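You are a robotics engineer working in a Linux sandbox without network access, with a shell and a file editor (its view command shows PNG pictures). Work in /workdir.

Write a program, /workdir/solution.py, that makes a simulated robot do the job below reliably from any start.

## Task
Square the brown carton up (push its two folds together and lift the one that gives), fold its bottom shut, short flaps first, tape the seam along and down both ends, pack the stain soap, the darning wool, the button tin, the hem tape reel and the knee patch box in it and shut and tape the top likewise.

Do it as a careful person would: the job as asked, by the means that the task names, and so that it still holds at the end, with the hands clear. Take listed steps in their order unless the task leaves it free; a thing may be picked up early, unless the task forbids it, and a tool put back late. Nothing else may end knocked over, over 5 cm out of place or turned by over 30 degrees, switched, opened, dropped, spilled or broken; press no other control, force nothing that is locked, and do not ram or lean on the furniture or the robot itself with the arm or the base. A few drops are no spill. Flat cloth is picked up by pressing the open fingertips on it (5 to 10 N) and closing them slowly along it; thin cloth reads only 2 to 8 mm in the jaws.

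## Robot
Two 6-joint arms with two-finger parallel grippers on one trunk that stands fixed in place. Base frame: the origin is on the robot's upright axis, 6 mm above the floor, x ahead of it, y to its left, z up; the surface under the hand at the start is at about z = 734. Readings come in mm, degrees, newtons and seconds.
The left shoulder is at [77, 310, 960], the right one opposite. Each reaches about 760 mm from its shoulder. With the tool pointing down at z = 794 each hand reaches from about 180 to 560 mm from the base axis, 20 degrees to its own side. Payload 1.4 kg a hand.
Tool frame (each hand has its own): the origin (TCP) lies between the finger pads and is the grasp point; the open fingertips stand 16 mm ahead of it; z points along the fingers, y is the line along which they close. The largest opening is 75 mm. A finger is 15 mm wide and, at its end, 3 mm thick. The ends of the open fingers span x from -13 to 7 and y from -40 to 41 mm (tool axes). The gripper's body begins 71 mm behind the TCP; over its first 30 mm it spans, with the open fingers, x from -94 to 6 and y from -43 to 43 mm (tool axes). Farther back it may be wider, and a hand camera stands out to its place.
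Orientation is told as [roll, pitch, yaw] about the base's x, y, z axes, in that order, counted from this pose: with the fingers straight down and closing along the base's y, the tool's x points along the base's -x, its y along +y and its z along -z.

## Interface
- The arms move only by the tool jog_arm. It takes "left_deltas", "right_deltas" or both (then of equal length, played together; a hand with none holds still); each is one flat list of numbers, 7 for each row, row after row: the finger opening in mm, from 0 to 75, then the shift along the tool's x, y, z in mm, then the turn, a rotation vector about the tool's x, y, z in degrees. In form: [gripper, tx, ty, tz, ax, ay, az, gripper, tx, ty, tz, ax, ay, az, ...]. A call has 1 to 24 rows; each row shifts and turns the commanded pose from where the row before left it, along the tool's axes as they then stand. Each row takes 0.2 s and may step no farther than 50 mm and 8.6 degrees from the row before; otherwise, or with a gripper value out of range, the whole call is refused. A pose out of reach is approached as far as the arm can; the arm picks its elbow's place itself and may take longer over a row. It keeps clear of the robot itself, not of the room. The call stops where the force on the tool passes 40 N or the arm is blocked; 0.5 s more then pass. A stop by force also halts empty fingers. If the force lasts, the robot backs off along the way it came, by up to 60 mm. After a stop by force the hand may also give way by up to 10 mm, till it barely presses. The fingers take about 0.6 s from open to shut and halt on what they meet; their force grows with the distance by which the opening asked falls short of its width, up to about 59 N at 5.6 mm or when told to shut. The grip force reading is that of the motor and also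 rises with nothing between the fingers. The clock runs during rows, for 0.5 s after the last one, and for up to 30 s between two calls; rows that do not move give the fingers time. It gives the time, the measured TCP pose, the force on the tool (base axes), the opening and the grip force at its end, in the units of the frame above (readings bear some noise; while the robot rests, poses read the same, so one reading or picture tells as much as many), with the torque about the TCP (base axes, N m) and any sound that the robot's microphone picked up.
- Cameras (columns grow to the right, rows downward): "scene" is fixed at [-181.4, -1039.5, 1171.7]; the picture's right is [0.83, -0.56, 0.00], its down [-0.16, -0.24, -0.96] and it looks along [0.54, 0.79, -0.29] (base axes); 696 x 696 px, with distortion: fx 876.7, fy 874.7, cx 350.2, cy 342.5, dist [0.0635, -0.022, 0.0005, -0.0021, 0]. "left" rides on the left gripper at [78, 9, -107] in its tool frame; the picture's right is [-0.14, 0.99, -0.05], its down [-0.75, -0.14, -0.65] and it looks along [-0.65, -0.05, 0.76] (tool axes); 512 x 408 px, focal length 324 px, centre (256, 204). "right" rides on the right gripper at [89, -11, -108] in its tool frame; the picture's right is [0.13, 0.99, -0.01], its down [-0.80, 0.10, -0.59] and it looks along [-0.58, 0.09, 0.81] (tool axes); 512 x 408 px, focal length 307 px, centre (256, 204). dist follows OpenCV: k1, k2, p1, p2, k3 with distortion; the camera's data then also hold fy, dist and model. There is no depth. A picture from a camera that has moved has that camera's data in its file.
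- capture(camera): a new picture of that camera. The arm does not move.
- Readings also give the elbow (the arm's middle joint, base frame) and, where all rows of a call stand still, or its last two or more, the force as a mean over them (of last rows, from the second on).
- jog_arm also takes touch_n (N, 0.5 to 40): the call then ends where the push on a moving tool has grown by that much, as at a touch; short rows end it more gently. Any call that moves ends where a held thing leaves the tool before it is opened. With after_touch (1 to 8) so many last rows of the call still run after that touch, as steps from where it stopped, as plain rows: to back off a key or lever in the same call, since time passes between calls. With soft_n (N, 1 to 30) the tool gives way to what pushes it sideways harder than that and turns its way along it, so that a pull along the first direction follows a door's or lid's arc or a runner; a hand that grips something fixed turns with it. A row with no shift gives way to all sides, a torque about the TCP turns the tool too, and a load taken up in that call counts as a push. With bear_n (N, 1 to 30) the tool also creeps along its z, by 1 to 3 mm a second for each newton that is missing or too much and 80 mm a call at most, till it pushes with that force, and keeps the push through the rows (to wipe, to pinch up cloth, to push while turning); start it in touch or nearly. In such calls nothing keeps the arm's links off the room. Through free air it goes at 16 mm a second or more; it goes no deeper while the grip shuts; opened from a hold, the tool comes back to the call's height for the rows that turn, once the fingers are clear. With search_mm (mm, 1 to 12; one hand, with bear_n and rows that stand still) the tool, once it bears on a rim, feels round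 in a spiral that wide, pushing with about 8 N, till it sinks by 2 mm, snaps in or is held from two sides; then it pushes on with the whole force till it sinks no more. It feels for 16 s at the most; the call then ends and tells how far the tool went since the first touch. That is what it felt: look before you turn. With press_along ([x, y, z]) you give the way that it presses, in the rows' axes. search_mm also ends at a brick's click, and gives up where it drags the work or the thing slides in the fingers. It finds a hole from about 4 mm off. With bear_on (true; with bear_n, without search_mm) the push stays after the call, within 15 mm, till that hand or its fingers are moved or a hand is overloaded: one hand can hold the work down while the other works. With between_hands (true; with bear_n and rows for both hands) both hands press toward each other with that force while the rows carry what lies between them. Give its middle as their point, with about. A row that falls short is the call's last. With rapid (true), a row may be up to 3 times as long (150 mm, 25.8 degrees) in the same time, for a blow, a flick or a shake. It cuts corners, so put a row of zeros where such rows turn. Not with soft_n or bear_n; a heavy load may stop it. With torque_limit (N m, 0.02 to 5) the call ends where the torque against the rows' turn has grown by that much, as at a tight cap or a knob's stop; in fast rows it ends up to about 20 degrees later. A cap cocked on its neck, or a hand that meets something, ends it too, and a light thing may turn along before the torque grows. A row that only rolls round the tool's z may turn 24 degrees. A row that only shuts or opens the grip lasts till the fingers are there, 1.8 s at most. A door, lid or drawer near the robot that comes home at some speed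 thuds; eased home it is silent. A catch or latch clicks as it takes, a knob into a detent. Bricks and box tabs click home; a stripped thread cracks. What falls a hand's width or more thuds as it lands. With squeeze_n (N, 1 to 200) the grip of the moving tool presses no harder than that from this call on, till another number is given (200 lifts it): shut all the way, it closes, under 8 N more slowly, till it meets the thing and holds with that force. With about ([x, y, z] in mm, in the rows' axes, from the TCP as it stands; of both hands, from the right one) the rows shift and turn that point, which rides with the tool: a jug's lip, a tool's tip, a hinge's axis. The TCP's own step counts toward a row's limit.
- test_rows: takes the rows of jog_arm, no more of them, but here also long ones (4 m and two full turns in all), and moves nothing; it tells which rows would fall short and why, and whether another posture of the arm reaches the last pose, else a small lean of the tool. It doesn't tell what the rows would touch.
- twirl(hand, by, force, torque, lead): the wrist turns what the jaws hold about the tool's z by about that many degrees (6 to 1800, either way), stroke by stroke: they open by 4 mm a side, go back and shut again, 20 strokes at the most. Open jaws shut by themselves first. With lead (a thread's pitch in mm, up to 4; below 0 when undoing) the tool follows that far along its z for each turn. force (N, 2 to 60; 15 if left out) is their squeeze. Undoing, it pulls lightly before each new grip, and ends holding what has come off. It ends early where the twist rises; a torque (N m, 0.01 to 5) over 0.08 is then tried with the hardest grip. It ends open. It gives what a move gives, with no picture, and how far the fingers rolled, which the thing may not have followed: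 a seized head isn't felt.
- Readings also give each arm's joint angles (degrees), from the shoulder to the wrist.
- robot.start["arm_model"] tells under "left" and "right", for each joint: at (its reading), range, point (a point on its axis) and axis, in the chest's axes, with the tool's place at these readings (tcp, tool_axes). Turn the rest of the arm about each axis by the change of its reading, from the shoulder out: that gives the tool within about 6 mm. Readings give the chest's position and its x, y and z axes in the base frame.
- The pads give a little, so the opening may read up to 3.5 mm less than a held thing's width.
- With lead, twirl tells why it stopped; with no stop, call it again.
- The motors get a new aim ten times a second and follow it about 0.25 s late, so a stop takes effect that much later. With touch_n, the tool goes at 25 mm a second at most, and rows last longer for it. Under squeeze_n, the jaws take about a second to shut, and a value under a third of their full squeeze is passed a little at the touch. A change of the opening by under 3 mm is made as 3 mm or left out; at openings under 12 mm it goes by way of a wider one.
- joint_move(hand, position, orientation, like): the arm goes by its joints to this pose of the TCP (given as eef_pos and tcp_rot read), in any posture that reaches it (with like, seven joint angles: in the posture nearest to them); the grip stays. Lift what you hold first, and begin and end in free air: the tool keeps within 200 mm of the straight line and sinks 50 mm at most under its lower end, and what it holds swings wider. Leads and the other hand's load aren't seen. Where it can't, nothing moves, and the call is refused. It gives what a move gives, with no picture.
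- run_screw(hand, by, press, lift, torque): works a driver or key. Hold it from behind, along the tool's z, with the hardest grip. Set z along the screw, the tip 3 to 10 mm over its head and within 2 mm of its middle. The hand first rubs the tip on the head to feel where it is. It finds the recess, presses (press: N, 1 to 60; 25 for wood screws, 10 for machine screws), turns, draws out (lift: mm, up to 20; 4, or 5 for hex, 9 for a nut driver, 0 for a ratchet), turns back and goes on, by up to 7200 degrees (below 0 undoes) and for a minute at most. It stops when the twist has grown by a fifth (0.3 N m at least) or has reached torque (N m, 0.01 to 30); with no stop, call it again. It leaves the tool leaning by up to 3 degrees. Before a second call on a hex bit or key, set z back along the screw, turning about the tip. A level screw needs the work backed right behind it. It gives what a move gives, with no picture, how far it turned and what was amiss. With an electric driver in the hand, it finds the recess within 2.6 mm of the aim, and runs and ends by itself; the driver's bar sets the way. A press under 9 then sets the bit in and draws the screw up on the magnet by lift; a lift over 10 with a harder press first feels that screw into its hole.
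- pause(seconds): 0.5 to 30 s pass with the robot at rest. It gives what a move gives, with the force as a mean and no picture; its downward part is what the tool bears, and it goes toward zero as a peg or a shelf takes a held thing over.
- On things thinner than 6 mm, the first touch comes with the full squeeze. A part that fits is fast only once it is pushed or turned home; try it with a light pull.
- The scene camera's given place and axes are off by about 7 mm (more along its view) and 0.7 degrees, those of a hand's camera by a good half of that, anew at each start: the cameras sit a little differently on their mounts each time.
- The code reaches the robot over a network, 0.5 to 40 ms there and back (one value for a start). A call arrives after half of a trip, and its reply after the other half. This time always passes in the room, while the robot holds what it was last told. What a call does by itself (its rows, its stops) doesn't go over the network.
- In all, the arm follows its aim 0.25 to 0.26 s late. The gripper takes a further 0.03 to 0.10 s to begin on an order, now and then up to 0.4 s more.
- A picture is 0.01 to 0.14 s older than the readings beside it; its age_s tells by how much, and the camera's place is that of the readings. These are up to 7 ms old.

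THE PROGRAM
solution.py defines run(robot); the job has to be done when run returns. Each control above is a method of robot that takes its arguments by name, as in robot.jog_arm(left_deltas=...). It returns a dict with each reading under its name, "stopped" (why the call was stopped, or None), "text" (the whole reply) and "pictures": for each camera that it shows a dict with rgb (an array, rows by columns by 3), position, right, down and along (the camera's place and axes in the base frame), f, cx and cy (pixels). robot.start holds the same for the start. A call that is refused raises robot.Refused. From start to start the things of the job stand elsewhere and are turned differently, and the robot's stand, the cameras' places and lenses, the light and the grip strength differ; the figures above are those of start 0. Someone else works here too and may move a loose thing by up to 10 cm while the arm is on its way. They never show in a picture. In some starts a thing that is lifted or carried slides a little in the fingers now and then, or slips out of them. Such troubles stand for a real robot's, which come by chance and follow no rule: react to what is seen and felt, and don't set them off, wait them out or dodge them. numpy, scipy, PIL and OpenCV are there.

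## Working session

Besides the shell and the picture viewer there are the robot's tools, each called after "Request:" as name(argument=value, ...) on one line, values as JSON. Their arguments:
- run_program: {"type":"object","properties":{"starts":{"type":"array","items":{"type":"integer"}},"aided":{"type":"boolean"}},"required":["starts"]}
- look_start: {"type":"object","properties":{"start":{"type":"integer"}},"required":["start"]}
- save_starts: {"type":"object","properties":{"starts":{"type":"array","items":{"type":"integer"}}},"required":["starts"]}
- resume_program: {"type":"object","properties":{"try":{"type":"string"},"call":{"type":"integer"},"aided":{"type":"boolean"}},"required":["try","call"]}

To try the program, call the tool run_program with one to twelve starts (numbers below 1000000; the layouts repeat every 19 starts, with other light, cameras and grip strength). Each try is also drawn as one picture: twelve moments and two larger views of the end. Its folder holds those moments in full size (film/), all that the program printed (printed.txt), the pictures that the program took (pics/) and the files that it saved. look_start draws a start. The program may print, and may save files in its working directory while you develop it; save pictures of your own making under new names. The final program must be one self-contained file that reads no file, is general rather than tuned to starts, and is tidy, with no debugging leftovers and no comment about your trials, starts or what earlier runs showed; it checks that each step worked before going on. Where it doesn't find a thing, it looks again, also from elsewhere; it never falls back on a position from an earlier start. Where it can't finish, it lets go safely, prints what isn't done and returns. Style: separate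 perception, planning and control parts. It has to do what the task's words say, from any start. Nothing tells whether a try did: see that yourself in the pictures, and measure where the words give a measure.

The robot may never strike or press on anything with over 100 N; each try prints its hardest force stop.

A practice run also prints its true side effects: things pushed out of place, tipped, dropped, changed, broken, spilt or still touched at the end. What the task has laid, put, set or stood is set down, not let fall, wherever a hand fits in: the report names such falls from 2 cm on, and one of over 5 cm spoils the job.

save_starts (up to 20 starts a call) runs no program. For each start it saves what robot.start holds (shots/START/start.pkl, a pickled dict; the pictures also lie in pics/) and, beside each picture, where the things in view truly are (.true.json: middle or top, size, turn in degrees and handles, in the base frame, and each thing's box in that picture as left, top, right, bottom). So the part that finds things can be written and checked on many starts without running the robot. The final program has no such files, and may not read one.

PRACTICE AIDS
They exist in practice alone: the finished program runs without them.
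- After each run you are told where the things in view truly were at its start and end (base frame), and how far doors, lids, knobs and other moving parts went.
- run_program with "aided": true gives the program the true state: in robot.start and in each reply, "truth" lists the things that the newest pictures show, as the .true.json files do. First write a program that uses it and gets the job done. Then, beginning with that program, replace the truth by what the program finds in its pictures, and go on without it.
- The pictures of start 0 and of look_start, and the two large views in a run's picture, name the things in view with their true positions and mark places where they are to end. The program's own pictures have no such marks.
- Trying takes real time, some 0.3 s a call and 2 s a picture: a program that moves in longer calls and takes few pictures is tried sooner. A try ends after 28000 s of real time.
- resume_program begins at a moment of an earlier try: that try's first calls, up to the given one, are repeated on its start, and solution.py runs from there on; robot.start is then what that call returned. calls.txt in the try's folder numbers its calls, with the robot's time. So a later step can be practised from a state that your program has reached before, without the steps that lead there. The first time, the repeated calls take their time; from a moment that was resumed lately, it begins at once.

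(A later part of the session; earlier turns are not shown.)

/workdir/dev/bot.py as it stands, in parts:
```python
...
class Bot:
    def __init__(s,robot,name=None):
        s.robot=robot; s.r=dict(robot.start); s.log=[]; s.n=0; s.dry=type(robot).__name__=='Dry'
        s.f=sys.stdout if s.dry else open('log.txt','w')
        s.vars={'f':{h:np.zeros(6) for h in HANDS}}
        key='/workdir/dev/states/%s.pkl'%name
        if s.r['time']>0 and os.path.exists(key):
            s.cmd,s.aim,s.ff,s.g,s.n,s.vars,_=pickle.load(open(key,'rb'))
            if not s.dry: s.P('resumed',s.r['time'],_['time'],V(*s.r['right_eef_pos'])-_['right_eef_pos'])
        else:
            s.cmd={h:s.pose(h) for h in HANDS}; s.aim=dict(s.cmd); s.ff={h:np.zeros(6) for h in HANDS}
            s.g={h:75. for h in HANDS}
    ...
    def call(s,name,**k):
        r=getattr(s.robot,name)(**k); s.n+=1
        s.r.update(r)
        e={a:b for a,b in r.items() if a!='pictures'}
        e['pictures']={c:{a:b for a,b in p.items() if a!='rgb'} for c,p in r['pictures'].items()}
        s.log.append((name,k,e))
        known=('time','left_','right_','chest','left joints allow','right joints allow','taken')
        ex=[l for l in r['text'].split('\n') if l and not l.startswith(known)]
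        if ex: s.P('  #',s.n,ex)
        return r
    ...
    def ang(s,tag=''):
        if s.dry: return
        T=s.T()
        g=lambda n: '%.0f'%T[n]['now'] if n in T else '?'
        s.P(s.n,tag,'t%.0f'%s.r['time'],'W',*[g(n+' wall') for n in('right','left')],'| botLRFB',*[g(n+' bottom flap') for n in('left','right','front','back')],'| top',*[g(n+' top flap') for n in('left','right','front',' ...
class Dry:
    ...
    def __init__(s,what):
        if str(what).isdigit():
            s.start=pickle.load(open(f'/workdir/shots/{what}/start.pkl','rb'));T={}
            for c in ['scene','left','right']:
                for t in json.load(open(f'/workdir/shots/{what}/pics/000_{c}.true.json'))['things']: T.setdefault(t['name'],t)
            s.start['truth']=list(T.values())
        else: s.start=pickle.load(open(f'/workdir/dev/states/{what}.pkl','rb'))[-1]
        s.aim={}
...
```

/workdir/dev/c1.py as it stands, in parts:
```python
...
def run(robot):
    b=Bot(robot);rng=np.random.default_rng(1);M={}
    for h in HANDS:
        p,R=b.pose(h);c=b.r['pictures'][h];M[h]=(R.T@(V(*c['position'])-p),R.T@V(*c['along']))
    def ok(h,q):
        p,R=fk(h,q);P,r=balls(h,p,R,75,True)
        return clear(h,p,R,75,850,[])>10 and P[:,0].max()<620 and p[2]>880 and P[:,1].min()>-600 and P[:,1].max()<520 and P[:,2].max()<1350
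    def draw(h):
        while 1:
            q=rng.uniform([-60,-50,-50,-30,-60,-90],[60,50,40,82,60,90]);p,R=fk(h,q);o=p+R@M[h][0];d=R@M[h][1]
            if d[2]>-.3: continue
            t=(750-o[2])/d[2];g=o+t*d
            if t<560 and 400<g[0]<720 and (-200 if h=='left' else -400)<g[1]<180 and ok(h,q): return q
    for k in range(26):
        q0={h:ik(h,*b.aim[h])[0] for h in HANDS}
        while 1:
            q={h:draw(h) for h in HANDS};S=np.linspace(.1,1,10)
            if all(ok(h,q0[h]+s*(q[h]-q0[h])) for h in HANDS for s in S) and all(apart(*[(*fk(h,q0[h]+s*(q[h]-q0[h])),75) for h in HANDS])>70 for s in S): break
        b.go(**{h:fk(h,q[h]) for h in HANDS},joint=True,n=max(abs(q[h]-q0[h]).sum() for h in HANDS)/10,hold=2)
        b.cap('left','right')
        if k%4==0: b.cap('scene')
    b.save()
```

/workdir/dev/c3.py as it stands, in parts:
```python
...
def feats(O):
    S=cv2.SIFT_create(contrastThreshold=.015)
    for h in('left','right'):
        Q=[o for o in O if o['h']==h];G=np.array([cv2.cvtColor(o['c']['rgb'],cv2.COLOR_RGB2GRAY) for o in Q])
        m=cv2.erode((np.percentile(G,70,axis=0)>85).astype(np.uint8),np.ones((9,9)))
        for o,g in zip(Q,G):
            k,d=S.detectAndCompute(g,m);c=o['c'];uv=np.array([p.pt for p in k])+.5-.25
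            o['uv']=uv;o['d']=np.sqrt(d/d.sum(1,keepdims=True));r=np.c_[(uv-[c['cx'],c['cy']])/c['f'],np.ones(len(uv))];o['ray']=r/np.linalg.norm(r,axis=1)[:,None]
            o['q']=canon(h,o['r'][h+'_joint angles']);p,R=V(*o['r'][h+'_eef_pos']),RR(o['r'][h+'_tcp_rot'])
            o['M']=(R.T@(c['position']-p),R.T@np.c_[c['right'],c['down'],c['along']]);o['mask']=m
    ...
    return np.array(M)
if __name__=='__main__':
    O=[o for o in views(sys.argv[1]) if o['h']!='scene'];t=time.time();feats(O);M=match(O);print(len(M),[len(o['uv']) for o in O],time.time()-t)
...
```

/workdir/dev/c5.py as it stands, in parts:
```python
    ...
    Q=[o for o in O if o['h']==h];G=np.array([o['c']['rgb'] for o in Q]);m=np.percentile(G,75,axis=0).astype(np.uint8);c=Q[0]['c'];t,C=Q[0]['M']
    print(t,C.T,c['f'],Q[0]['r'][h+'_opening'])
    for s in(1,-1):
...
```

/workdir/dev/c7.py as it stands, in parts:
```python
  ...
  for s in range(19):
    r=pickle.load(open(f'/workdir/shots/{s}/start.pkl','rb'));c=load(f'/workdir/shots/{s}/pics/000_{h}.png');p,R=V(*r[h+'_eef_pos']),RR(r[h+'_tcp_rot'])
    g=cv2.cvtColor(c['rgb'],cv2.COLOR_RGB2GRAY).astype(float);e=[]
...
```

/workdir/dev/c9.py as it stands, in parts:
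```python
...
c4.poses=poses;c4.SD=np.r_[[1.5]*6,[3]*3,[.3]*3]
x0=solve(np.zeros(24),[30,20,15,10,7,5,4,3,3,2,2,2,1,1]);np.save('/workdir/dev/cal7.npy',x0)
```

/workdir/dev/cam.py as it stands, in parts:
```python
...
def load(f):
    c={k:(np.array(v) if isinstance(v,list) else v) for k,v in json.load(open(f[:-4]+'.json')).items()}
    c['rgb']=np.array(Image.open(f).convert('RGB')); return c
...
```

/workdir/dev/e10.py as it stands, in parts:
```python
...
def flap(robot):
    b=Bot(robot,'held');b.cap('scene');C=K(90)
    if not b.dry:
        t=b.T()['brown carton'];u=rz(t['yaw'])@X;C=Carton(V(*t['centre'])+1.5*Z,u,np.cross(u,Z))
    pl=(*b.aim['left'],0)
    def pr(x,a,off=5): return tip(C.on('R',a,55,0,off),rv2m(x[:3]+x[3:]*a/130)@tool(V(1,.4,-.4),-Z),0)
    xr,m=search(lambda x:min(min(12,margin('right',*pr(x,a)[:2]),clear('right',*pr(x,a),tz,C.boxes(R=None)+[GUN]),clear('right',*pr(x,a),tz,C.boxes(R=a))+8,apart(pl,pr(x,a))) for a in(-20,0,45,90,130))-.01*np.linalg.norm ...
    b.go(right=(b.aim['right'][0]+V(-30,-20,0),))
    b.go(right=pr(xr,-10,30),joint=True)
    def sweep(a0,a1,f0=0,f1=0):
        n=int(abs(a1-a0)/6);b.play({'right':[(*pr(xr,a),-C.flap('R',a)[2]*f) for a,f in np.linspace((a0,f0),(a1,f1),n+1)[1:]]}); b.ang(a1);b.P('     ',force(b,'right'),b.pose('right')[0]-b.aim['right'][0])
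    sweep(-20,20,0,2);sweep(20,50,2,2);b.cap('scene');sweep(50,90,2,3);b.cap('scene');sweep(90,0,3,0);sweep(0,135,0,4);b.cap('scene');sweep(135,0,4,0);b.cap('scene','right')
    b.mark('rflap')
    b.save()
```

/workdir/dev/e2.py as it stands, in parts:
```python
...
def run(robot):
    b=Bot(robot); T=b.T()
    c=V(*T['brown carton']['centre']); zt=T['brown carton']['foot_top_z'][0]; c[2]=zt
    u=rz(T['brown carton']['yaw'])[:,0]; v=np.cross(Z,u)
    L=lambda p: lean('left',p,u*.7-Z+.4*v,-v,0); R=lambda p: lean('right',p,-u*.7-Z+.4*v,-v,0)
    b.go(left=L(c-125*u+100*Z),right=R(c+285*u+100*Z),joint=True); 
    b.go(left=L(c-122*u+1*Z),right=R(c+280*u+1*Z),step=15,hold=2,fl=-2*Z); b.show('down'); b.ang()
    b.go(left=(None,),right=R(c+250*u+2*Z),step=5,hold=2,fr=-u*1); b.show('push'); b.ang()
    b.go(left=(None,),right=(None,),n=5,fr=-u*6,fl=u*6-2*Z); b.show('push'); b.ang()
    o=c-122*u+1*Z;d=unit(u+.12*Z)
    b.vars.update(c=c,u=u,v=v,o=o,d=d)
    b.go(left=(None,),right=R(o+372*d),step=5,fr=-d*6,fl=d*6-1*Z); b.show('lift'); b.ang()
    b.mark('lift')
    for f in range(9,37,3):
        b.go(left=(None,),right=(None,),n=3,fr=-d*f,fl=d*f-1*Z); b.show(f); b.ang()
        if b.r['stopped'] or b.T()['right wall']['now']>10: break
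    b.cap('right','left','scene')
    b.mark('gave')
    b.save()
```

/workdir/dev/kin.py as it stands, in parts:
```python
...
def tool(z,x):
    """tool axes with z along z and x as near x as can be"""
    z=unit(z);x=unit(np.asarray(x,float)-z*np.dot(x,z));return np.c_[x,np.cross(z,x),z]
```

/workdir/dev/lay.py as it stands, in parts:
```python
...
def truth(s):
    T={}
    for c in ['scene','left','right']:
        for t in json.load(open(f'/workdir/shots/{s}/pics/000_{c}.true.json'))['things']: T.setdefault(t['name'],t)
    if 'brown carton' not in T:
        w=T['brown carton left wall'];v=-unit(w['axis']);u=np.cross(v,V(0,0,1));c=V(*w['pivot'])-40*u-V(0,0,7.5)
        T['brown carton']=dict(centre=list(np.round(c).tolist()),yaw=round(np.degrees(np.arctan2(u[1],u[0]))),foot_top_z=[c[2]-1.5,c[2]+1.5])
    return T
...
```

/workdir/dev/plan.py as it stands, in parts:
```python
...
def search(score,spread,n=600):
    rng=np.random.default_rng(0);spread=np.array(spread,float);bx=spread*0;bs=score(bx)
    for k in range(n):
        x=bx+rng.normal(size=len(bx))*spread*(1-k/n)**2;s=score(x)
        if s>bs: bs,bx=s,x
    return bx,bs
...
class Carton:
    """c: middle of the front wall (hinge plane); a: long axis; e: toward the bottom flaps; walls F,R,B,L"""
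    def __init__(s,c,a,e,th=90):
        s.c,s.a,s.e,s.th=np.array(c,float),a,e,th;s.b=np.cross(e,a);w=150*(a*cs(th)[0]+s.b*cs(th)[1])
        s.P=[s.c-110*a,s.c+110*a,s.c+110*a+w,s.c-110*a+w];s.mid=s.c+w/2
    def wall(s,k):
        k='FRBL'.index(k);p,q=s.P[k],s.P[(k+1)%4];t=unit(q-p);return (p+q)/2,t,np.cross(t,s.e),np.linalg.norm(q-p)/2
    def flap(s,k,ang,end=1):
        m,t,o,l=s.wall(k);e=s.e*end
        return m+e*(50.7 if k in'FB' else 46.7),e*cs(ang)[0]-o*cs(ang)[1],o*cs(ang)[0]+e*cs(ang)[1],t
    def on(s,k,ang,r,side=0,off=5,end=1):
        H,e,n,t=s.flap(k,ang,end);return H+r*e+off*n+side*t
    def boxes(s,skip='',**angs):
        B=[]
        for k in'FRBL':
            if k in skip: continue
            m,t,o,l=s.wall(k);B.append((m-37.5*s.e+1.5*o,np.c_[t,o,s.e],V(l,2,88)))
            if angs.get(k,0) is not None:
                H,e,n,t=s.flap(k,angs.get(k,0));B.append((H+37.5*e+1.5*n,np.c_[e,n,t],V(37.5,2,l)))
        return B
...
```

View /workdir/view/a.png

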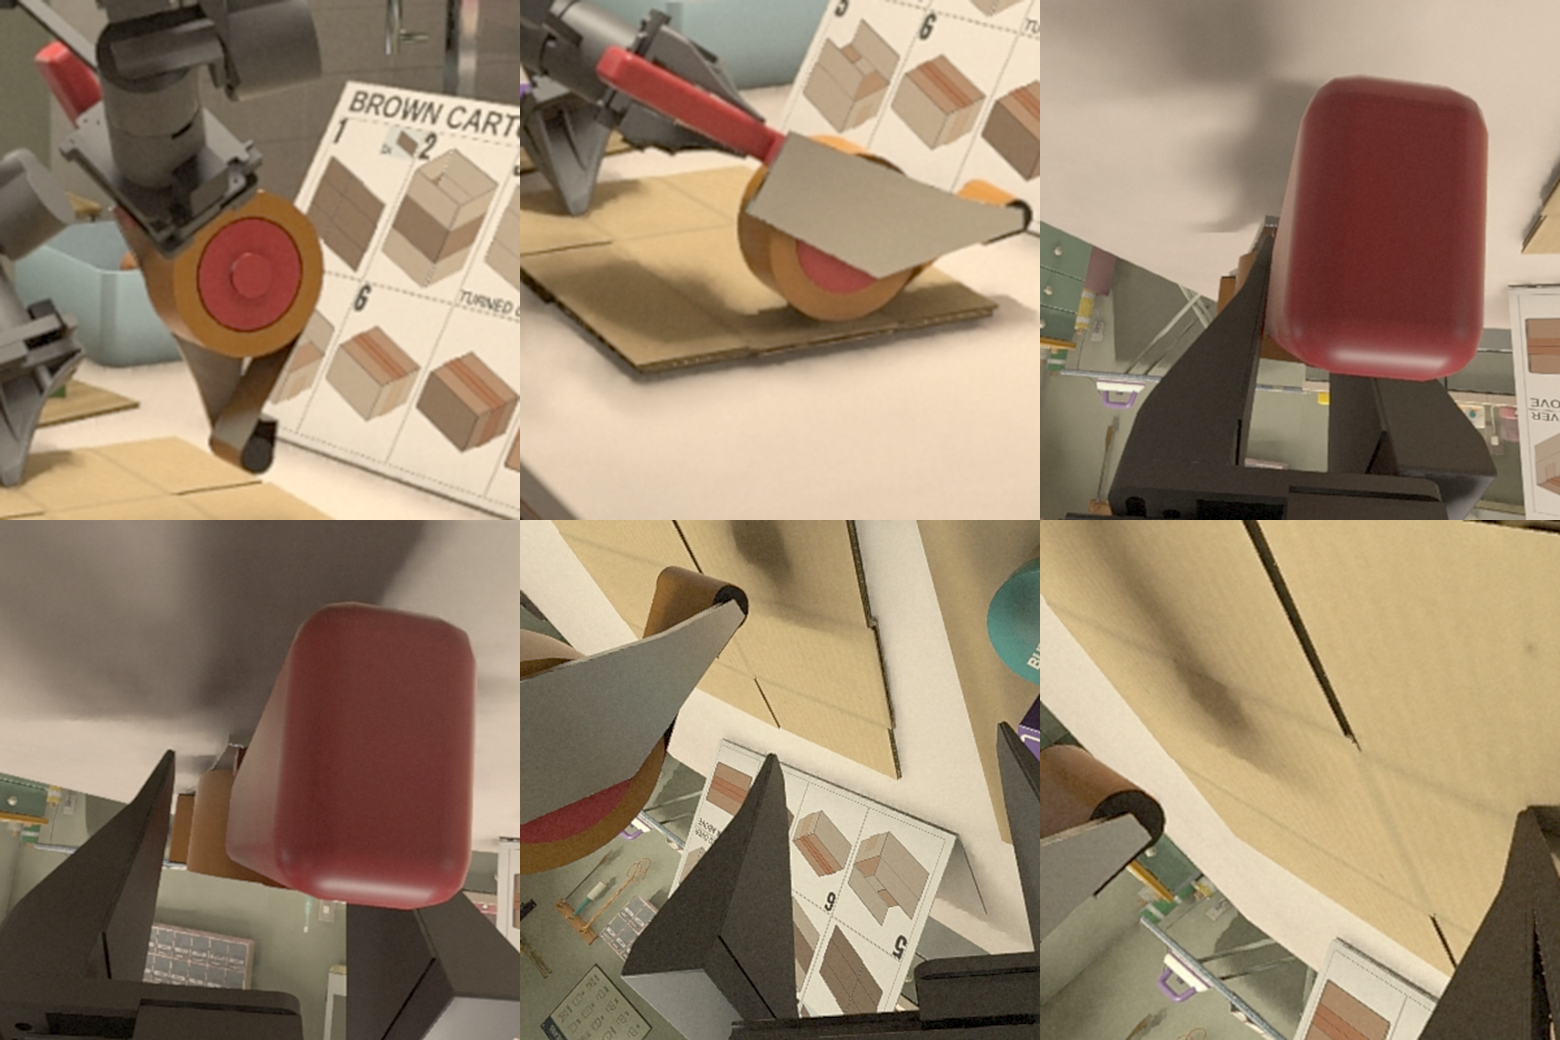

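```bash
mkdir -p /workdir/src; cd /workdir/src; cat > 00_head.py <<'E'
"""Square, close, tape, pack and seal a carton with a two-armed robot.

Units are mm, degrees and newtons. Poses are 4 x 4 matrices in the base frame;
most functions also take stacks of them.
"""
from collections import namedtuple
from dataclasses import dataclass, field, replace

import cv2
import numpy as np
from scipy.spatial.transform import Rotation

# ============================================================== geometry

X, Y, Z = np.eye(3)
inv = np.linalg.inv


def vec(*parts):
    return np.stack(np.broadcast_arrays(*parts), -1).astype(float)


def norm(v):
    return np.linalg.norm(v, axis=-1)


def unit(v):
    return v / norm(v)[..., None]


def cos(angle):
    return np.cos(np.radians(angle))


def sin(angle):
    return np.sin(np.radians(angle))


def atan2(y, x):
    return np.degrees(np.arctan2(y, x))


def acos(x):
    return np.degrees(np.arccos(np.clip(x, -1, 1)))


def wrap(angle, period=360):
    return (angle + period / 2) % period - period / 2


def shift(*v):
    """Pose that shifts by a vector, or by x, y, z."""
    v = np.asarray(v[0], float) if len(v) == 1 else vec(*v)
    pose = np.tile(np.eye(4), v.shape[:-1] + (1, 1))
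    pose[..., :3, 3] = v
    return pose


def turn(axis, angle):
    """Pose that turns about the axis 'x', 'y' or 'z'."""
    i, j = {'x': (1, 2), 'y': (2, 0), 'z': (0, 1)}[axis]
    pose = np.tile(np.eye(4), np.shape(angle) + (1, 1))
    pose[..., i, i] = pose[..., j, j] = cos(angle)
    pose[..., j, i] = sin(angle)
    pose[..., i, j] = -pose[..., j, i]
    return pose


def spin(rotvec):
    """Pose that turns by a rotation vector."""
    rotvec = np.array(rotvec, float)
    pose = np.tile(np.eye(4), rotvec.shape[:-1] + (1, 1))
    axes = Rotation.from_rotvec(rotvec.reshape(-1, 3), degrees=True).as_matrix()
    pose[..., :3, :3] = axes.reshape(rotvec.shape + (3,))
    return pose


def rotvec_of(pose):
    axes = np.array(pose[..., :3, :3]).reshape(-1, 3, 3)
    return Rotation.from_matrix(axes).as_rotvec(degrees=True).reshape(pose.shape[:-2] + (3,))


def frame(origin, z, x):
    """Pose with its z along z and its x as near to x as can be."""
    origin, z, x = np.broadcast_arrays(origin, z, x)
    z = unit(z)
    y = unit(np.cross(z, x))
    pose = shift(origin)
    pose[..., :3, :3] = np.stack([np.cross(y, z), y, z], -1)
    return pose


def place(pose):
    return pose[..., :3, 3]


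def axis(pose, name):
    return pose[..., :3, 'xyz'.index(name)]


def heading(pose):
    return atan2(pose[..., 1, 0], pose[..., 0, 0])


def apply(pose, points):
    """One point, or rows of points, carried from the pose's frame into the outer one."""
    points = np.asarray(points, float)
    if points.ndim == 1:
        return pose[..., :3, :3] @ points + place(pose)
    return points @ np.swapaxes(pose[..., :3, :3], -1, -2) + pose[..., None, :3, 3]


def between(a, b, s):
    """Poses at the fractions s of the straight way from a to b."""
    s = np.asarray(s, float)[..., None]
    return shift(s * (place(b) - place(a))) @ a @ spin(s * rotvec_of(inv(a) @ b))


Block = namedtuple('Block', 'pose half')


def block_distance(points, blocks):
    """Signed distance from each point to the nearest block."""
    nearest = np.full(points.shape[:-1], np.inf)
    for pose, half in blocks:
        d = np.abs((points - place(pose)[..., None, :]) @ pose[..., :3, :3]) - half
        nearest = np.minimum(nearest, norm(np.maximum(d, 0)) + np.minimum(d.max(-1), 0))
    return nearest
E
cat > 10_arm.py <<'E'
# ============================================================== model: arms

HANDS = ('left', 'right')
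OTHER = {'left': 'right', 'right': 'left'}
SHOULDER = {'left': vec(60, 300, 960), 'right': vec(60, -300, 960)}
LINKS = (((0, 0, 0), 'z'), ((20, 0, 0), 'y'), ((0, 0, 264), 'y'),
         ((245, 0, 60), 'y'), ((74, 0, 0), 'z'), ((0, 0, 0), 'x'))
FLANGE = shift(166.3, 0, -44) @ turn('y', 90)
LOWEST = vec(-140, -88, -66, -88, -88, -118)
HIGHEST = vec(140, 118, 85, 88, 88, 118)
STIFFNESS = np.radians(vec(80, 80, 80, 10, 10, 10))    # N m for each degree of lag
FRICTION = vec(.25, 1.15, 1.0, 1.15, .7, .8)           # lag that overcomes a joint's friction
FLEX = vec(0, .03, .02, .35, .25, .3)                  # unread bending, degrees for each N m
PLAY = vec(.18, .15, .15, .06, .18, 0)                 # unread backlash
TIP = vec(-6, 0, 16)                                   # shut fingertips, in the tool frame
STAND = Block(shift(-28, 0, 660), vec(200, 447, 200))


def chain(hand, q):
    """Poses of the six joints and of the tool."""
    poses = [shift(SHOULDER[hand])]
    for k, (offset, name) in enumerate(LINKS):
        poses.append(poses[-1] @ shift(offset) @ turn(name, q[..., k]))
    return poses[1:] + [poses[-1] @ FLANGE]


def forward(hand, q):
    return chain(hand, q)[-1]


def inverse(hand, tool):
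    """Joint angles with the elbow up; beyond reach the elbow is past its range."""
    wrist = tool @ inv(FLANGE)
    w = place(wrist) - SHOULDER[hand]
    q1 = atan2(w[..., 1], w[..., 0])
    m = turn('z', -q1) @ wrist
    pitch = atan2(-m[..., 2, 0], m[..., 0, 0])
    q5 = 90 - acos(m[..., 1, 0])
    q6 = atan2(-m[..., 1, 2], m[..., 1, 1])
    out = norm(w[..., :2]) - 20 - 74 * cos(pitch)
    up = w[..., 2] + 74 * sin(pitch)
    upper, fore, span = 264, np.hypot(245, 60), np.hypot(out, up)
    q2 = 90 - atan2(up, out) - acos((upper**2 + span**2 - fore**2) / (2 * upper * span))
    q3 = 90 + atan2(60, 245) - acos((upper**2 + fore**2 - span**2) / (2 * upper * fore))
    q3 = q3 - np.maximum(span - upper - fore, 0)
    return vec(q1, q2, q3, pitch - q2 - q3, q5, q6)


def joint_room(q):
    return np.minimum(q - LOWEST, HIGHEST - q).min(-1)


def levers(poses, point):
    """Joint torques (6 x 3, N m) of unit forces at a point."""
    return np.stack([np.cross(axis(pose, name), point - place(pose))
                     for pose, (_, name) in zip(poses, LINKS)], -2) / 1000


def true_joints(hand, read, lag, zero):
    """Joint angles of the links, given those of the motors and their lag behind the command."""
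    poses = chain(hand, read)
    at = [place(pose) for pose in poses]
    weights = (((at[1] + at[2]) / 2, 12.8), ((at[2] + at[3]) / 2, 8.8), (at[4], 4.4),
               (apply(poses[5], (40, 0, 0)), 3.9), (apply(poses[6], (-30, 0, -90)), 6.9))
    torque = -STIFFNESS * lag
    for link, (point, weight) in enumerate(weights, 1):
        torque = torque - weight * levers(poses, point)[..., 2] * (np.arange(6) <= link)
    return read + zero + FLEX * torque + PLAY * np.tanh(torque / vec(.2, .2, .2, .05, .05, .05))


def hand_balls(hand, opening, tips=False):
    """Balls (x, y, z, radius) that cover a hand and its camera, in the tool frame."""
    finger = [(-5, 2, 10, 5)] * tips + [(-7, 3, -15, 8), (-14, 5, -38, 13), (-10, 5, -60, 14), (-42, 5, -58, 14)]
    balls = [(x, side * (opening / 2 + y), z, r) for side in (1, -1) for x, y, z, r in finger]
    balls += [(x, y, -80, 12) for x in (-84, -58, -31, -4) for y in (-33, 0, 33)]
    balls += [(-44, 0, -120, 32), (-44, 0, -166, 38), (50, 0, -118, 8), (15, 0, -128, 8),
              (87, 8 if hand == 'left' else -10, -107, 20)]
    return np.array(balls, float)


def arm_balls(hand, q, carried):
    """Centres and radii of balls that cover the arm and the balls that its tool carries."""
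    poses = chain(hand, q)
    elbow, wrist = place(poses[2]), place(poses[3])
    links = [apply(poses[4], (0, 0, 60))] + [wrist + s * (elbow - wrist) for s in (0, .25, .5, .75, 1)]
    centres = np.concatenate([apply(poses[6], carried[:, :3]), np.stack(links, -2)], -2)
    return centres, np.r_[carried[:, 3], 36, 40, 38, 38, 45, 55]
E
cat > 20_things.py <<'E'
# ============================================================== model: carton

LENGTH, WIDTH, HEIGHT, FLAP, BOARD = 220, 150, 101.4, 75, 3.5
SHORT, LONG = (0, 2), (1, 3)


@dataclass(frozen=True)
class Carton:
    """Frame at the middle of the walls, x along the long ones, z toward the end being worked on.

    Walls 0 to 3 face +x, +y, -x, -y. A flap's angle is 0 in line with its wall and 90 when shut.
    """
    pose: np.ndarray
    corner: float = 90.0
    upper: tuple = (0, 0, 0, 0)
    lower: tuple = (0, 0, 0, 0)

    def wall(self, k):
        """Frame in the middle of a wall: y outward, z as the carton's."""
        side = WIDTH / 2 * vec(cos(self.corner), sin(self.corner), 0)
        own = shift(side) if k % 2 else shift(LENGTH / 2, 0, 0) @ turn('z', self.corner - 180)
        return self.pose @ turn('z', 180 * (k // 2)) @ own @ shift(0, BOARD / 2, 0)

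    def flap(self, k, angle=None, lower=False):
        """Frame on the middle of a flap's crease: y out of its outer face, z toward its free edge."""
        if angle is None:
            angle = (self.lower if lower else self.upper)[k]
        rise = HEIGHT / 2 - (0 if k % 2 else 4)
        return self.wall(k) @ turn('y', 180 * lower) @ shift(0, 0, rise) @ turn('x', angle)

    def wall_block(self, k):
        return Block(self.wall(k), vec((LENGTH if k % 2 else WIDTH) / 2, BOARD / 2, HEIGHT / 2 - (0 if k % 2 else 4)))

    def flap_block(self, k, angle=None, lower=False):
        return Block(self.flap(k, angle, lower) @ shift(0, 0, FLAP / 2),
                     vec((LENGTH if k % 2 else WIDTH) / 2 - 3, BOARD / 2, FLAP / 2))

    def blocks(self, without=()):
        return ([self.wall_block(k) for k in range(4)]
                + [self.flap_block(k, lower=True) for k in range(4)]
                + [self.flap_block(k) for k in range(4) if k not in without])

    def folded(self, flaps, angle):
        return replace(self, upper=tuple(angle if k in flaps else a for k, a in enumerate(self.upper)))
E
cat > 50_paths.py <<'E'
# ============================================================== planning: free paths

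class Trouble(Exception):
    """A step that could not be done."""


@dataclass
class Space:
    """What one arm has to keep clear of."""
    hand: str
    carried: np.ndarray
    floor: float
    blocks: list
    other: tuple = None

    def clearance(self, q):
        centres, radii = arm_balls(self.hand, q, self.carried)
        gap = np.minimum(centres[..., 2] - self.floor, block_distance(centres, [STAND, *self.blocks]))
        if self.other is not None:
            there, size = self.other
            squares = (centres**2).sum(-1)[..., None] + (there**2).sum(-1)[..., None, :]
            apart = np.sqrt(np.abs(squares - 2 * centres @ np.swapaxes(there, -1, -2))) - size
            gap = np.minimum(gap, apart.min(-1) - 15)
        return (gap - radii).min(-1)

    def ease(self, tools, enough=15):
        """The lesser of the joints' room (degrees) and the clearance (mm) at each tool pose."""
        q = inverse(self.hand, tools)
        return np.minimum(np.minimum(joint_room(q) - 3, self.clearance(q)), enough)


def best_of(score, spread, start=0, rounds=9, count=160):
    """Parameters with the highest score, and that score, by a narrowing random search."""
    rng = np.random.default_rng(0)
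    spread = np.array(spread, float)
    kept = np.atleast_2d(start + 0 * spread)
    for k in range(rounds):
        size = count * (3 if k == 0 else 1)
        trials = kept[rng.integers(len(kept), size=size)] + rng.normal(size=(size, len(spread))) * spread * .62**k
        trials = np.r_[kept, trials]
        scores = score(trials)
        kept = trials[np.argsort(-scores)[:rounds + 1 - k]]
    return kept[0], scores.max()


def free_path(space, start, goal, wanted=25):
    """Joint angles at the corners of a clear path, by two growing trees."""
    reach = vec(8, 8, 7, 5, 4, 3)
    ends = space.clearance(np.array([start, goal])) - 2

    def clear(a, b):
        q = np.linspace(a, b, int(norm((b - a) * reach) / 10) + 2)
        need = np.minimum(ends[0] + .12 * norm((q - start) * reach), ends[1] + .12 * norm((q - goal) * reach))
        return (space.clearance(q) >= np.minimum(need, wanted)).all()

    def straighten(path):
        kept, k = [path[0]], 0
        while k < len(path) - 1:
            k = next((j for j in range(len(path) - 1, k + 1, -1) if clear(path[k], path[j])), k + 1)
            kept.append(path[k])
        return kept

    if clear(start, goal):
        return [start, goal]
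    rng = np.random.default_rng(0)
    trees = ([[start]], [[goal]])
    for k in range(1500):
        target = start + rng.random() * (goal - start) + rng.normal(size=6) * min(8 + k / 4, 45)
        target = np.clip(target, LOWEST + 6, HIGHEST - 6)
        branch = min(trees[k % 2], key=lambda b: norm((b[-1] - target) * reach))
        step = target - branch[-1]
        new = branch[-1] + step * min(1, rng.uniform(40, 200) / norm(step * reach))
        if not clear(branch[-1], new):
            continue
        trees[k % 2].append(branch + [new])
        facing = min(trees[1 - k % 2], key=lambda b: norm((b[-1] - new) * reach))
        if clear(new, facing[-1]):
            path = straighten(branch + [new] + facing[::-1])
            path = [q for a, b in zip(path, path[1:]) for q in np.linspace(a, b, 4, endpoint=False)] + path[-1:]
            return straighten(path[::-1])[::1 if k % 2 else -1]
    raise Trouble(f'the {space.hand} arm has no clear way')
E
cat > 70_control.py <<'E'
# ============================================================== control: arms

class Arm:
    """One soft arm: its calibration, where it is meant to be and what was last commanded."""

    def __init__(self, hand, reading):
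        self.hand = hand
        self.zero = np.zeros(6)
        self.opening = 75.0
        self.push = np.zeros(3)         # force that the tool is to exert at its working point
        self.point = TIP
        self.load = (np.zeros(3), 0.0)  # centre and weight of what it carries
        self.held = np.zeros((0, 4))    # balls that cover what it carries
        self.note(reading)
        self.command = self.read_pose
        self.slack = np.zeros(6)
        self.aim = self.pose

    def note(self, reading):
        side = 1 if self.hand == 'right' else -1
        q = reading[f'{self.hand}_joint angles']
        self.read = vec(side * q[0], q[1], q[3] - 90, q[4], side * (90 - q[5]), side * q[6])
        roll, pitch, yaw = reading[f'{self.hand}_tcp_rot']
        self.read_pose = (shift(reading[f'{self.hand}_eef_pos']) @ turn('z', yaw) @ turn('y', pitch)
                          @ turn('x', roll) @ turn('y', 180))
        self.gap = reading[f'{self.hand}_opening']

    @property
    def lag(self):
        return inverse(self.hand, self.command) - self.read

    @property
    def joints(self):
        return true_joints(self.hand, self.read, self.lag, self.zero)

    @property
    def pose(self):
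        return forward(self.hand, self.joints)

    @property
    def force(self):
        """Force exerted at the working point, from the joints' lag."""
        poses = chain(self.hand, self.read)
        per_newton = levers(poses, apply(poses[6], self.point)) / (STIFFNESS * FRICTION)[:, None]
        return np.linalg.lstsq(per_newton, (self.lag - self.slack) / FRICTION, rcond=None)[0]

    def balls(self, opening=None, tips=True):
        return np.r_[hand_balls(self.hand, self.opening if opening is None else opening, tips), self.held]

    def row(self, aim, opening, push):
        """The row that brings the tool to aim, leading it by friction, load and the wanted push."""
        q = inverse(self.hand, aim)
        self.slack = np.clip(self.slack + 3 * (q - inverse(self.hand, self.aim)), -FRICTION, FRICTION)
        poses = chain(self.hand, q)
        centre, weight = self.load
        torque = levers(poses, apply(aim, self.point)) @ push + levers(poses, apply(aim, centre)) @ Z * weight
        lead = self.slack + torque / STIFFNESS
        motors = 2 * q - true_joints(self.hand, q, lead, self.zero) + lead
        command = forward(self.hand, np.clip(motors, LOWEST + .5, HIGHEST - .5))
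        step = inv(self.command) @ command
        step = between(np.eye(4), step, 1 / max(1, norm(place(step)) / 49, norm(rotvec_of(step)) / 8.4))
        self.aim, self.opening, self.push, self.command = aim, opening, push, self.command @ step
        return [float(x) for x in (opening, *place(step), *rotvec_of(step))]

    def restart(self):
        """After a stop the robot counts rows from where the arm stands."""
        self.command, self.slack, self.push = self.read_pose, np.zeros(6), np.zeros(3)
        self.aim = self.pose


Move = namedtuple('Move', 'poses opening push', defaults=(None, None, None))


class Motion:
    """Plays tool paths on the robot."""

    def __init__(self, robot):
        self.robot = robot
        self.arms = {hand: Arm(hand, robot.start) for hand in HANDS}

    def note(self, reply):
        for arm in self.arms.values():
            arm.note(reply)

    def wait(self, seconds):
        self.note(self.robot.pause(seconds=seconds))

    def play(self, moves, pace=10, rows=1, rest=0):
        """Lead each hand through its Move's poses, pace mm a row, in at least so many rows a stretch."""
        tracks = {}
        stretches = max(1 if m.poses is None else len(np.reshape(m.poses, (-1, 4, 4))) for m in moves.values())
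        for hand, move in moves.items():
            arm = self.arms[hand]
            now = (arm.aim, arm.opening, arm.push)
            tracks[hand] = [np.concatenate([[old], np.broadcast_to(old if new is None else new, (stretches, *np.shape(old)))])
                            for old, new in zip(now, move)]
        steps = []
        for k in range(stretches):
            changes = [inv(poses[k]) @ poses[k + 1] for poses, _, _ in tracks.values()]
            count = int(np.ceil(max(rows, *(max(norm(place(c)) / pace, norm(rotvec_of(c)) / min(pace / 3, 5.5))
                                            for c in changes))))
            for s in np.arange(1, count + 1) / count:
                steps.append({hand: (between(poses[k], poses[k + 1], s), (1 - s) * gaps[k] + s * gaps[k + 1],
                                     (1 - s) * pushes[k] + s * pushes[k + 1])
                              for hand, (poses, gaps, pushes) in tracks.items()})
        for hand in moves:
            if joint_room(inverse(hand, np.array([step[hand][0] for step in steps]))).min() < -2:
                raise Trouble(f'the {hand} arm cannot reach')
        steps += steps[-1:] * rest
        for first in range(0, len(steps), 24):
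            reply = self.robot.jog_arm(**{
                f'{hand}_deltas': [x for step in steps[first:first + 24] for x in self.arms[hand].row(*step[hand])]
                for hand in moves})
            self.note(reply)
            if reply['stopped'] or 'out of reach' in reply['text']:
                for hand in moves:
                    self.arms[hand].restart()
                raise Trouble(f"a move was cut short ({reply['stopped'] or 'out of reach'})")

    def move(self, hand, poses=None, opening=None, push=None, **timing):
        self.play({hand: Move(poses, opening, push)}, **timing)

    def space(self, hand, floor, blocks, opening=None, tips=True, alone=False):
        other = self.arms[OTHER[hand]]
        there = None if alone else arm_balls(other.hand, other.joints, other.balls())
        return Space(hand, self.arms[hand].balls(opening, tips), floor, blocks, there)

    def travel(self, space, goal, opening=None, pace=32):
        """Go through free air to a tool pose."""
        hand = space.hand
        corners = free_path(space, inverse(hand, self.arms[hand].aim), inverse(hand, goal))
        way = []
        for a, b in zip(corners, corners[1:]):
            fine = forward(hand, np.linspace(a, b, 11))
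            changes = inv(fine[:-1]) @ fine[1:]
            count = int(10.5 * max(norm(place(changes)).max(), 6 * norm(rotvec_of(changes)).max()) / pace) + 4
            speed = np.minimum(np.minimum(np.arange(count), np.arange(count)[::-1]) + 1, 4)
            way += [a + s * (b - a) for s in np.cumsum(speed) / speed.sum()]
        self.move(hand, forward(hand, np.array(way)), opening, pace=40, rest=1)
E
cat > ../dev/lab.py <<'E'
"""dev harness: loads src/*.py into one namespace, adds truth, marks, dry runs"""
import glob,sys,os,pickle,json
for _f in sorted(glob.glob('/workdir/src/*.py')): exec(compile(open(_f).read(),_f,'exec'))
np.set_printoptions(precision=1,suppress=True,linewidth=200)
I=lambda v:np.round(v).astype(int)
WALLS=('right','back','left','front')
class Spy:
    def __init__(s,robot): s.rb=robot;s.start=robot.start;s.r=dict(robot.start);s.n=0;s.Refused=getattr(robot,'Refused',KeyError);s.seen={};s.P=print;s.up(s.r)
    def up(s,r):
        s.T={t['name'].replace('brown carton ',''):t for t in r.get('truth',[])};s.seen.update(s.T)
    def __getattr__(s,name):
        def f(**k):
            r=getattr(s.rb,name)(**k);s.n+=1;s.r.update(r);s.up(s.r)
            ex=[l for l in r['text'].split('\n') if l and not l.startswith(('time','left_','right_','chest','left joints allow','right joints allow','taken'))]
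            if ex: s.P('  #',s.n,ex)
            return r
        return f
class Lab(Motion):
    def __init__(s,robot,name=None):
        s.spy=Spy(robot);super().__init__(s.spy);s.dry=type(robot).__name__=='Dry';s.f=sys.stdout if s.dry else open('log.txt','w');s.spy.P=s.P
        s.L,s.R=s.arms['left'],s.arms['right'];s.v={};s.tz=748
        s.fixed=[Block(shift(474,135,771)@turn('z',-74),vec(95,145,23)),Block(shift(823,-141,880)@turn('z',0),vec(90,230,130))];s.gun=[Block(shift(508,-522,777)@turn('z',-21),vec(154,63,29))]
        st=pickle.load(open('/workdir/dev/states/%s.pkl'%name,'rb')) if name else None
        if isinstance(st,dict):
            for h in HANDS: s.arms[h].__dict__.update(st['arms'][h])
            s.spy.n=st['n'];s.v=st['v'];s.spy.seen={**st['seen'],**s.spy.seen}
        else:
            for h,y in zip(HANDS,np.load('/workdir/dev/cal7.npy').reshape(2,-1)):
                a=s.arms[h];a.zero=y[:6]
                if st: p,R=st[0][h];a.command=frame(p,R[:,2],R[:,0]);a.slack=st[2][h];a.opening=st[3][h];s.spy.n=st[4]
                a.aim=a.pose
    def P(s,*a): print(*a,file=s.f,flush=True)
    def mark(s,name):
        s.wait(.5)
        if s.dry: return
        pickle.dump(dict(arms={h:a.__dict__ for h,a in s.arms.items()},n=s.spy.n,v=s.v,seen=s.spy.seen,r={k:v for k,v in s.spy.r.items() if k!='pictures'}),open('/workdir/dev/states/%s.pkl'%name,'wb'))
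        s.P('MARK',name,os.path.basename(os.getcwd()),s.spy.n)
    def cap(s,*cs):
        for c in cs: s.spy.capture(camera=c)
    def carton(s): return true_carton(s.spy.T,s.spy.seen)
    def st(s,tag='',*hs):
        o=[]
        if not s.dry:
            c=s.carton();o=['C',I(place(c.pose)),'yaw %.0f tilt %.0f sq %.0f'%(heading(c.pose),acos(c.pose[2,2]),c.corner),'up',I(c.upper),'lo',I(c.lower)]
        for h in hs:
            a=s.arms[h];o+=[h[0].upper()]+([I(apply(a.aim,a.point)),'q',I(inverse(h,a.aim))] if s.dry else ['dp',I(apply(a.pose,a.point)-apply(a.aim,a.point)),'F',a.force,'g',a.gap])
        s.P(s.spy.n,tag,*o)
def true_carton(T,seen):
    g=lambda n:seen.get(n,{}).get('now',0)
    th=[T[n]['now'] if n!='back wall' else 180-T[n]['now'] for n in('right wall','left wall','back wall') if n in T] or [g('right wall')]
    c=Carton(np.eye(4),float(np.mean(th)),tuple(g(w+' bottom flap') for w in WALLS),tuple(g(w+' top flap') for w in WALLS));A=[];B=[]
    for k,w in enumerate(WALLS):
        n='brown carton' if k==3 else w+' wall'
        if n in T: A.append(place(c.wall(k)));B.append(T[n]['centre'])
        for lo,e in enumerate((' bottom flap',' top flap')):
            if w+e in T: A+=[place(c.flap(k,None,lo)),place(c.flap_block(k,None,lo).pose)];B+=[T[w+e]['pivot'],T[w+e]['centre']]
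    A,B=np.array(A),np.array(B);R=spin(Rotation.align_vectors(B-B.mean(0),A-A.mean(0))[0].as_rotvec(degrees=True));P=shift(B.mean(0))@R@shift(-A.mean(0))
    if P[2,2]<-.7: sw=lambda a:(a[2],a[1],a[0],a[3]);return Carton(P@turn('y',180),180-c.corner,sw(c.lower),sw(c.upper))
    return replace(c,pose=P)
class Dry:
    def __init__(s,what):
        if str(what).isdigit():
            s.start=pickle.load(open(f'/workdir/shots/{what}/start.pkl','rb'));T={}
            for c in['scene','left','right']:
                for t in json.load(open(f'/workdir/shots/{what}/pics/000_{c}.true.json'))['things']: T.setdefault(t['name'],t)
            s.start['truth']=list(T.values());st=None
        else: st=pickle.load(open(f'/workdir/dev/states/{what}.pkl','rb'));s.start=st['r'] if isinstance(st,dict) else st[-1]
        s.c={h:Arm(h,s.start).command if st is None else st['arms'][h]['command'] if isinstance(st,dict) else frame(st[0][h][0],st[0][h][1][:,2],st[0][h][1][:,0]) for h in HANDS};s.r=dict(s.start)
    def reply(s,**k):
        r=s.r;r.update(text='',stopped=None,pictures={})
        for h in HANDS:
            for d in np.reshape(k.get(h+'_deltas',[]),(-1,7)):
                s.c[h]=T=s.c[h]@shift(d[1:4])@spin(d[4:]);a=inverse(h,T);g=1 if h=='right' else -1;r[h+'_opening']=max(d[0],3)
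                r[h+'_eef_pos']=list(place(T));r[h+'_tcp_rot']=list(Rotation.from_matrix((T@turn('y',180))[:3,:3]).as_euler('xyz',degrees=True));r[h+'_joint angles']=[g*a[0],a[1],0,a[2]+90,a[3],90-g*a[4],g*a[5]]
        return r
    jog_arm=pause=capture=reply
if __name__=='__main__':
    import importlib; getattr(importlib.import_module(sys.argv[1]),(sys.argv[3:] or ['run'])[0])(Dry(sys.argv[2]))
E
cd /workdir; cat > dev/f1.py <<'E'
from lab import *
PARK={'left':vec(-20,-25,5,70,0,0),'right':vec(0,-25,5,70,0,0)}
def pinch_plan(b,h,c,k,top=42):
    """x: side, lean, r"""
    A=np.linspace(c.upper[k],top,5);best=None
    for flip in(0,180):
        def poses(x,A,out=0):
            return c.flap(k,A)@(shift(x[...,0],0,FLAP-24)@turn('y',180+x[...,1])@turn('z',flip)@shift(-TIP))[...,None,:,:]
        sp=b.space(h,b.tz,b.fixed+c.blocks([k]),4,tips=False,alone=True)
        x,s=best_of(lambda x:sp.ease(poses(x,A)).min(-1)-.03*abs(x[:,0])-.03*abs(x[:,1])-np.maximum(abs(x[:,0])-50,0),[25,25])
        if best is None or s>best[0]: best=(s,x,flip,poses(x,A))
    return best
def pinch(b,h,k,top=42):
    c=b.carton();s,x,flip,P=pinch_plan(b,h,c,k,top);b.P('pinch',h,k,s,x,flip)
    b.travel(b.space(h,b.tz,b.fixed+b.gun+c.blocks(),40),shift(45*axis(c.flap(k),'z'))@P[0],40)
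    b.move(h,P[0],pace=8);b.move(h,opening=0,rows=4,rest=2);b.st('pinched',h)
    for p in P[1:]: b.move(h,p,push=-3*Z,pace=6,rest=1);b.st('',h)
    b.cap('scene')
    b.move(h,P[3],push=0*Z,pace=8);b.move(h,P[2],opening=40,rows=4)
    b.move(h,shift(45*axis(c.flap(k,top/2),'z'))@P[2],pace=10);b.st('free',h)
def press_plan(b,h,c,k,top,r=62,g=20):
    A=np.linspace(c.upper[k],top,6)
    def poses(x,A,off=0):
        R=spin(x[...,None,:3])@spin(x[...,None,3:6]*(A[:,None]-70)/100)@frame(0*Z,-Z,-X)
        return shift(place(c.flap(k,A)@shift(x[...,None,6],BOARD/2+1+off,r)))@R@shift(-TIP)
    sp=b.space(h,b.tz,b.fixed+c.blocks([k]),g,tips=False,alone=True);own=b.space(h,b.tz,[c.flap_block(k,A)],g,tips=False,alone=True)
    def score(x):
        P=poses(x,A);F=c.flap(k,A)
        return np.minimum(sp.ease(P),1.5*own.ease(P)).min(-1)-.02*norm(x[:,3:6])-.05*abs(x[:,6])-5*abs((axis(P,'y')*axis(F,'y')).sum(-1)).max(-1)
    x,s=best_of(score,[25,25,70,20,20,20,15]);return s,x,lambda a,off=0:poses(x,np.atleast_1d(a),off)[0]
def press(b,h,k,top=135):
    c=b.carton()
    if b.dry: c=c.folded([k],20)
    s,x,pose=press_plan(b,h,c,k,top);b.P('press',h,k,s,x);a=c.upper[k]
    b.travel(b.space(h,b.tz,b.fixed+b.gun+c.blocks(),20),pose(a,25),20);b.move(h,pose(a),pace=6);F=0;arm=b.arms[h]
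    for a1 in np.linspace(a,top,9)[1:]:
        n=axis(c.flap(k,a),'y');F=np.clip(max(2,-arm.force@n),0,15)
        b.move(h,pose(a1),push=-F*axis(c.flap(k,a1),'y'),pace=4);a=a1;b.st('%.0f ff%.1f'%(a,F),h)
    b.cap('scene');b.move(h,push=0*Z,rows=3);b.st('noff',h)
    b.move(h,[pose(a) for a in np.linspace(top,40,6)]+[pose(40,20)],pace=6);b.st('back');b.wait(10);b.st('10s')
def run(robot):
    b=Lab(robot,'stood');b.st()
    pinch(b,'right',0);b.mark('p0')
    press(b,'right',0);b.mark('s0')
    for h in HANDS:
        for k in range(4): b.P(h,k,pinch_plan(b,h,b.carton(),k)[:3])
E
time python3 dev/lab.py f1 stood
```

```text
50 
pinch right 0 14.30387279969624 [ 0.  23.2] 180
54 pinched R [ 438 -299  972] q [ 1  9  5 54 -3  8]
55  R [ 439 -290  971] q [  8  11   2  56 -15  11]
56  R [ 441 -281  969] q [ 14  16  -1  60 -27  14]
57  R [ 442 -272  964] q [ 20  21  -5  64 -37  18]
58  R [ 443 -265  959] q [ 24  28  -9  70 -47  23]
62 free R [ 443 -265 1011] q [ 16  18 -14  71 -27  16]
press right 0 14.227621675437968 [  -0.    44.9 -272.8    2.3    3.4    1.2   -0.3]
67 34 ff2.0 R [ 443 -266  974] q [  7  16  -5  68   8 -75]
68 49 ff2.0 R [ 445 -254  964] q [  9  17  -5  67   7 -73]
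69 63 ff2.0 R [ 446 -245  951] q [ 10  18  -3  65   7 -72]
70 78 ff2.0 R [ 447 -239  937] q [ 11  19  -1  62   6 -71]
71 92 ff2.0 R [ 447 -237  922] q [ 12  19   1  59   6 -71]
72 106 ff2.0 R [ 447 -239  906] q [ 12  20   4  57   5 -71]
73 121 ff2.0 R [ 446 -244  892] q [ 11  21   6  54   5 -72]
74 135 ff2.0 R [ 445 -253  879] q [ 10  21   8  52   5 -73]
76 noff R [ 445 -253  879] q [ 10  21   8  52   5 -73]
78 back
79 10s
left 0 (np.float64(-7.51354953137276), array([ 40. , 107.3]), 180)
left 1 (np.float64(4.746800603724705), array([  0.5, -65.8]), 0)
left 2 (np.float64(0.07801528734185914), array([ 40.8, -59.1]), 0)
left 3 (np.float64(8.321832023566701), array([-10.7,  57. ]), 180)
right 0 (np.float64(14.30387279969624), array([ 0. , 23.2]), 180)
right 1 (np.float64(3.3296966452424304), array([-49.9,  40.1]), 0)
right 2 (np.float64(14.145201102583627), array([  8.8, -19.6]), 0)
right 3 (np.float64(-20.871420022177887), array([  6.8, -71.8]), 180)
real	0m7.420s
user	0m7.100s
sys	0m0.224s
```

```bash
cd /workdir; python3 - <<'E'
s=open('dev/f1.py').read()
s=s[:s.index("    for h in HANDS:\n        for k")]+"    pinch(b,'right',2);press(b,'right',2);b.mark('s2')\n"
open('dev/f1.py','w').write(s)
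E
dev/use f1
```

```text
(no output)
```

Request:
resume_program(try="018_start7", call=50, aided=true)

```text
start 7: the program crashed; ended at 152 s after 30 calls; force stops 0; side effects: none; picture: runs/025_start7/film.png
truly, at the start (base frame, mm): brown carton middle [497.0, -123.0, 749.0], turned -88.0 degrees; stain soap middle [374.0, 167.0, 768.0], turned 13.0 degrees; brown carton inside top [452.0, -125.0, 826.0], turned -88.0 degrees; darning wool middle [472.0, 114.0, 774.0], turned 96.0 degrees; button tin middle [396.0, 86.0, 767.0], turned 166.0 degrees; hem tape reel middle [459.0, 180.0, 768.0], turned -138.0 degrees; knee patch box middle [573.0, 154.0, 765.0], turned 73.0 degrees; brown carton left bottom flap middle [411.0, -91.0, 756.0], turned to 0.0 degrees (shut 90.0, open 0.0); brown carton front bottom flap middle [408.0, -126.0, 749.0], turned to 0.0 degrees (shut 90.0, open 0.0); brown carton left wall middle [495.0, -88.0, 756.0], turned to 2.0 degrees (shut 90.0, open 0.0); brown carton back bottom flap middle [413.0, -276.0, 759.0], turned to 0.0 degrees (shut 90.0, open 0.0); brown carton right bottom flap middle [418.0, -311.0, 752.0], turned to -0.0 degrees (shut 90.0, open 0.0); brown carton back wall middle [502.0, -273.0, 759.0], turned to 178.0 degrees (shut 90.0, open 0.0); brown carton left top flap middle [580.0, -85.0, 756.0], turned to 0.0 degrees (shut 90.0, open 0.0); brown carton front top flap middle [585.0, -120.0, 749.0], turned to 0.0 degrees (shut 90.0, open 0.0); brown carton right wall middle [503.0, -308.0, 752.0], turned to 2.0 degrees (shut 90.0, open 0.0)
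truly, at the end (base frame, mm): brown carton middle [381.0, -99.0, 874.0], turned -92.0 degrees; stain soap middle [374.0, 167.0, 768.0], turned 13.0 degrees; brown carton inside top [457.0, -101.0, 919.0], turned -92.0 degrees; darning wool middle [472.0, 114.0, 774.0], turned 96.0 degrees; button tin middle [396.0, 86.0, 767.0], turned 166.0 degrees; knee patch box middle [573.0, 154.0, 765.0], turned 73.0 degrees; brown carton right bottom flap middle [456.0, -199.0, 954.0], turned to 30.2 degrees (shut 90.0, open 0.0); brown carton right wall middle [454.0, -218.0, 874.0], turned to 85.6 degrees (shut 90.0, open 0.0); brown carton left bottom flap middle [460.0, 6.0, 959.0], turned to 0.0 degrees (shut 90.0, open 0.0); brown carton left wall middle [460.0, 6.0, 874.0], turned to 85.6 degrees (shut 90.0, open 0.0); brown carton front bottom flap middle [381.0, -99.0, 963.0], turned to 1.1 degrees (shut 90.0, open 0.0); brown carton back bottom flap middle [535.0, -114.0, 963.0], turned to -1.7 degrees (shut 90.0, open 0.0); brown carton right top flap middle [454.0, -218.0, 789.0], turned to 0.2 degrees (shut 90.0, open 0.0); brown carton left top flap middle [460.0, 4.0, 789.0], turned to 1.6 degrees (shut 90.0, open 0.0); brown carton back wall middle [534.0, -114.0, 874.0], turned to 94.4 degrees (shut 90.0, open 0.0); goods board middle [474.0, 135.0, 751.0], turned -74.0 degrees
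truly, parts that move: brown carton left bottom flap turns from 90 (shut) to 0 (open) degrees: 0 at the start, 0 to 0 on the way, 0 at the end; brown carton front bottom flap turns from 90 (shut) to 0 (open) degrees: 0 at the start, 0 to 1.1 on the way, 1.1 at the end; brown carton left wall turns from 90 (shut) to 0 (open) degrees: 2 at the start, 2 to 85.9 on the way, 85.6 at the end; brown carton back bottom flap turns from 90 (shut) to 0 (open) degrees: 0 at the start, -5.4 to 1 on the way, -1.7 at the end; brown carton right bottom flap turns from 90 (shut) to 0 (open) degrees: -0 at the start, -0.4 to 60.8 on the way, 30.2 at the end; brown carton back wall turns from 90 (shut) to 0 (open) degrees: 178 at the start, 94.1 to 178 on the way, 94.4 at the end; brown carton left top flap turns from 90 (shut) to 0 (open) degrees: 0 at the start, 0 to 1.8 on the way, 1.6 at the end; brown carton front top flap turns from 90 (shut) to 0 (open) degrees: 0 at the start, -0.9 to 1 on the way, -0.9 at the end
Traceback (most recent call last):
  File "/workdir/dev/f1.py", line 45, in run
    pinch(b,'right',2);press(b,'right',2);b.mark('s2')
    ~~~~~^^^^^^^^^^^^^
  File "/workdir/dev/f1.py", line 15, in pinch
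    b.travel(b.space(h,b.tz,b.fixed+b.gun+c.blocks(),40),shift(45*axis(c.flap(k),'z'))@P[0],40)
    ~~~~~~~~^^^^^^^^^^^^^^^^^^^^^^^^^^^^^^^^^^^^^^^^^^^^^^^^^^^^^^^^^^^^^^^^^^^^^^^^^^^^^^^^^^^
  File "/workdir/src/70_control.py", line 139, in travel
    self.move(hand, forward(hand, np.array(way)), opening, pace=40, rest=1)
    ~~~~~~~~~^^^^^^^^^^^^^^^^^^^^^^^^^^^^^^^^^^^^^^^^^^^^^^^^^^^^^^^^^^^^^^
  File "/workdir/src/70_control.py", line 121, in move
    self.play({hand: Move(poses, opening, push)}, **timing)
    ~~~~~~~~~^^^^^^^^^^^^^^^^^^^^^^^^^^^^^^^^^^^^^^^^^^^^^^
  File "/workdir/src/70_control.py", line 108, in play
    raise Trouble(f'the {hand} arm cannot reach')
lab.Trouble: the right arm cannot reach
```

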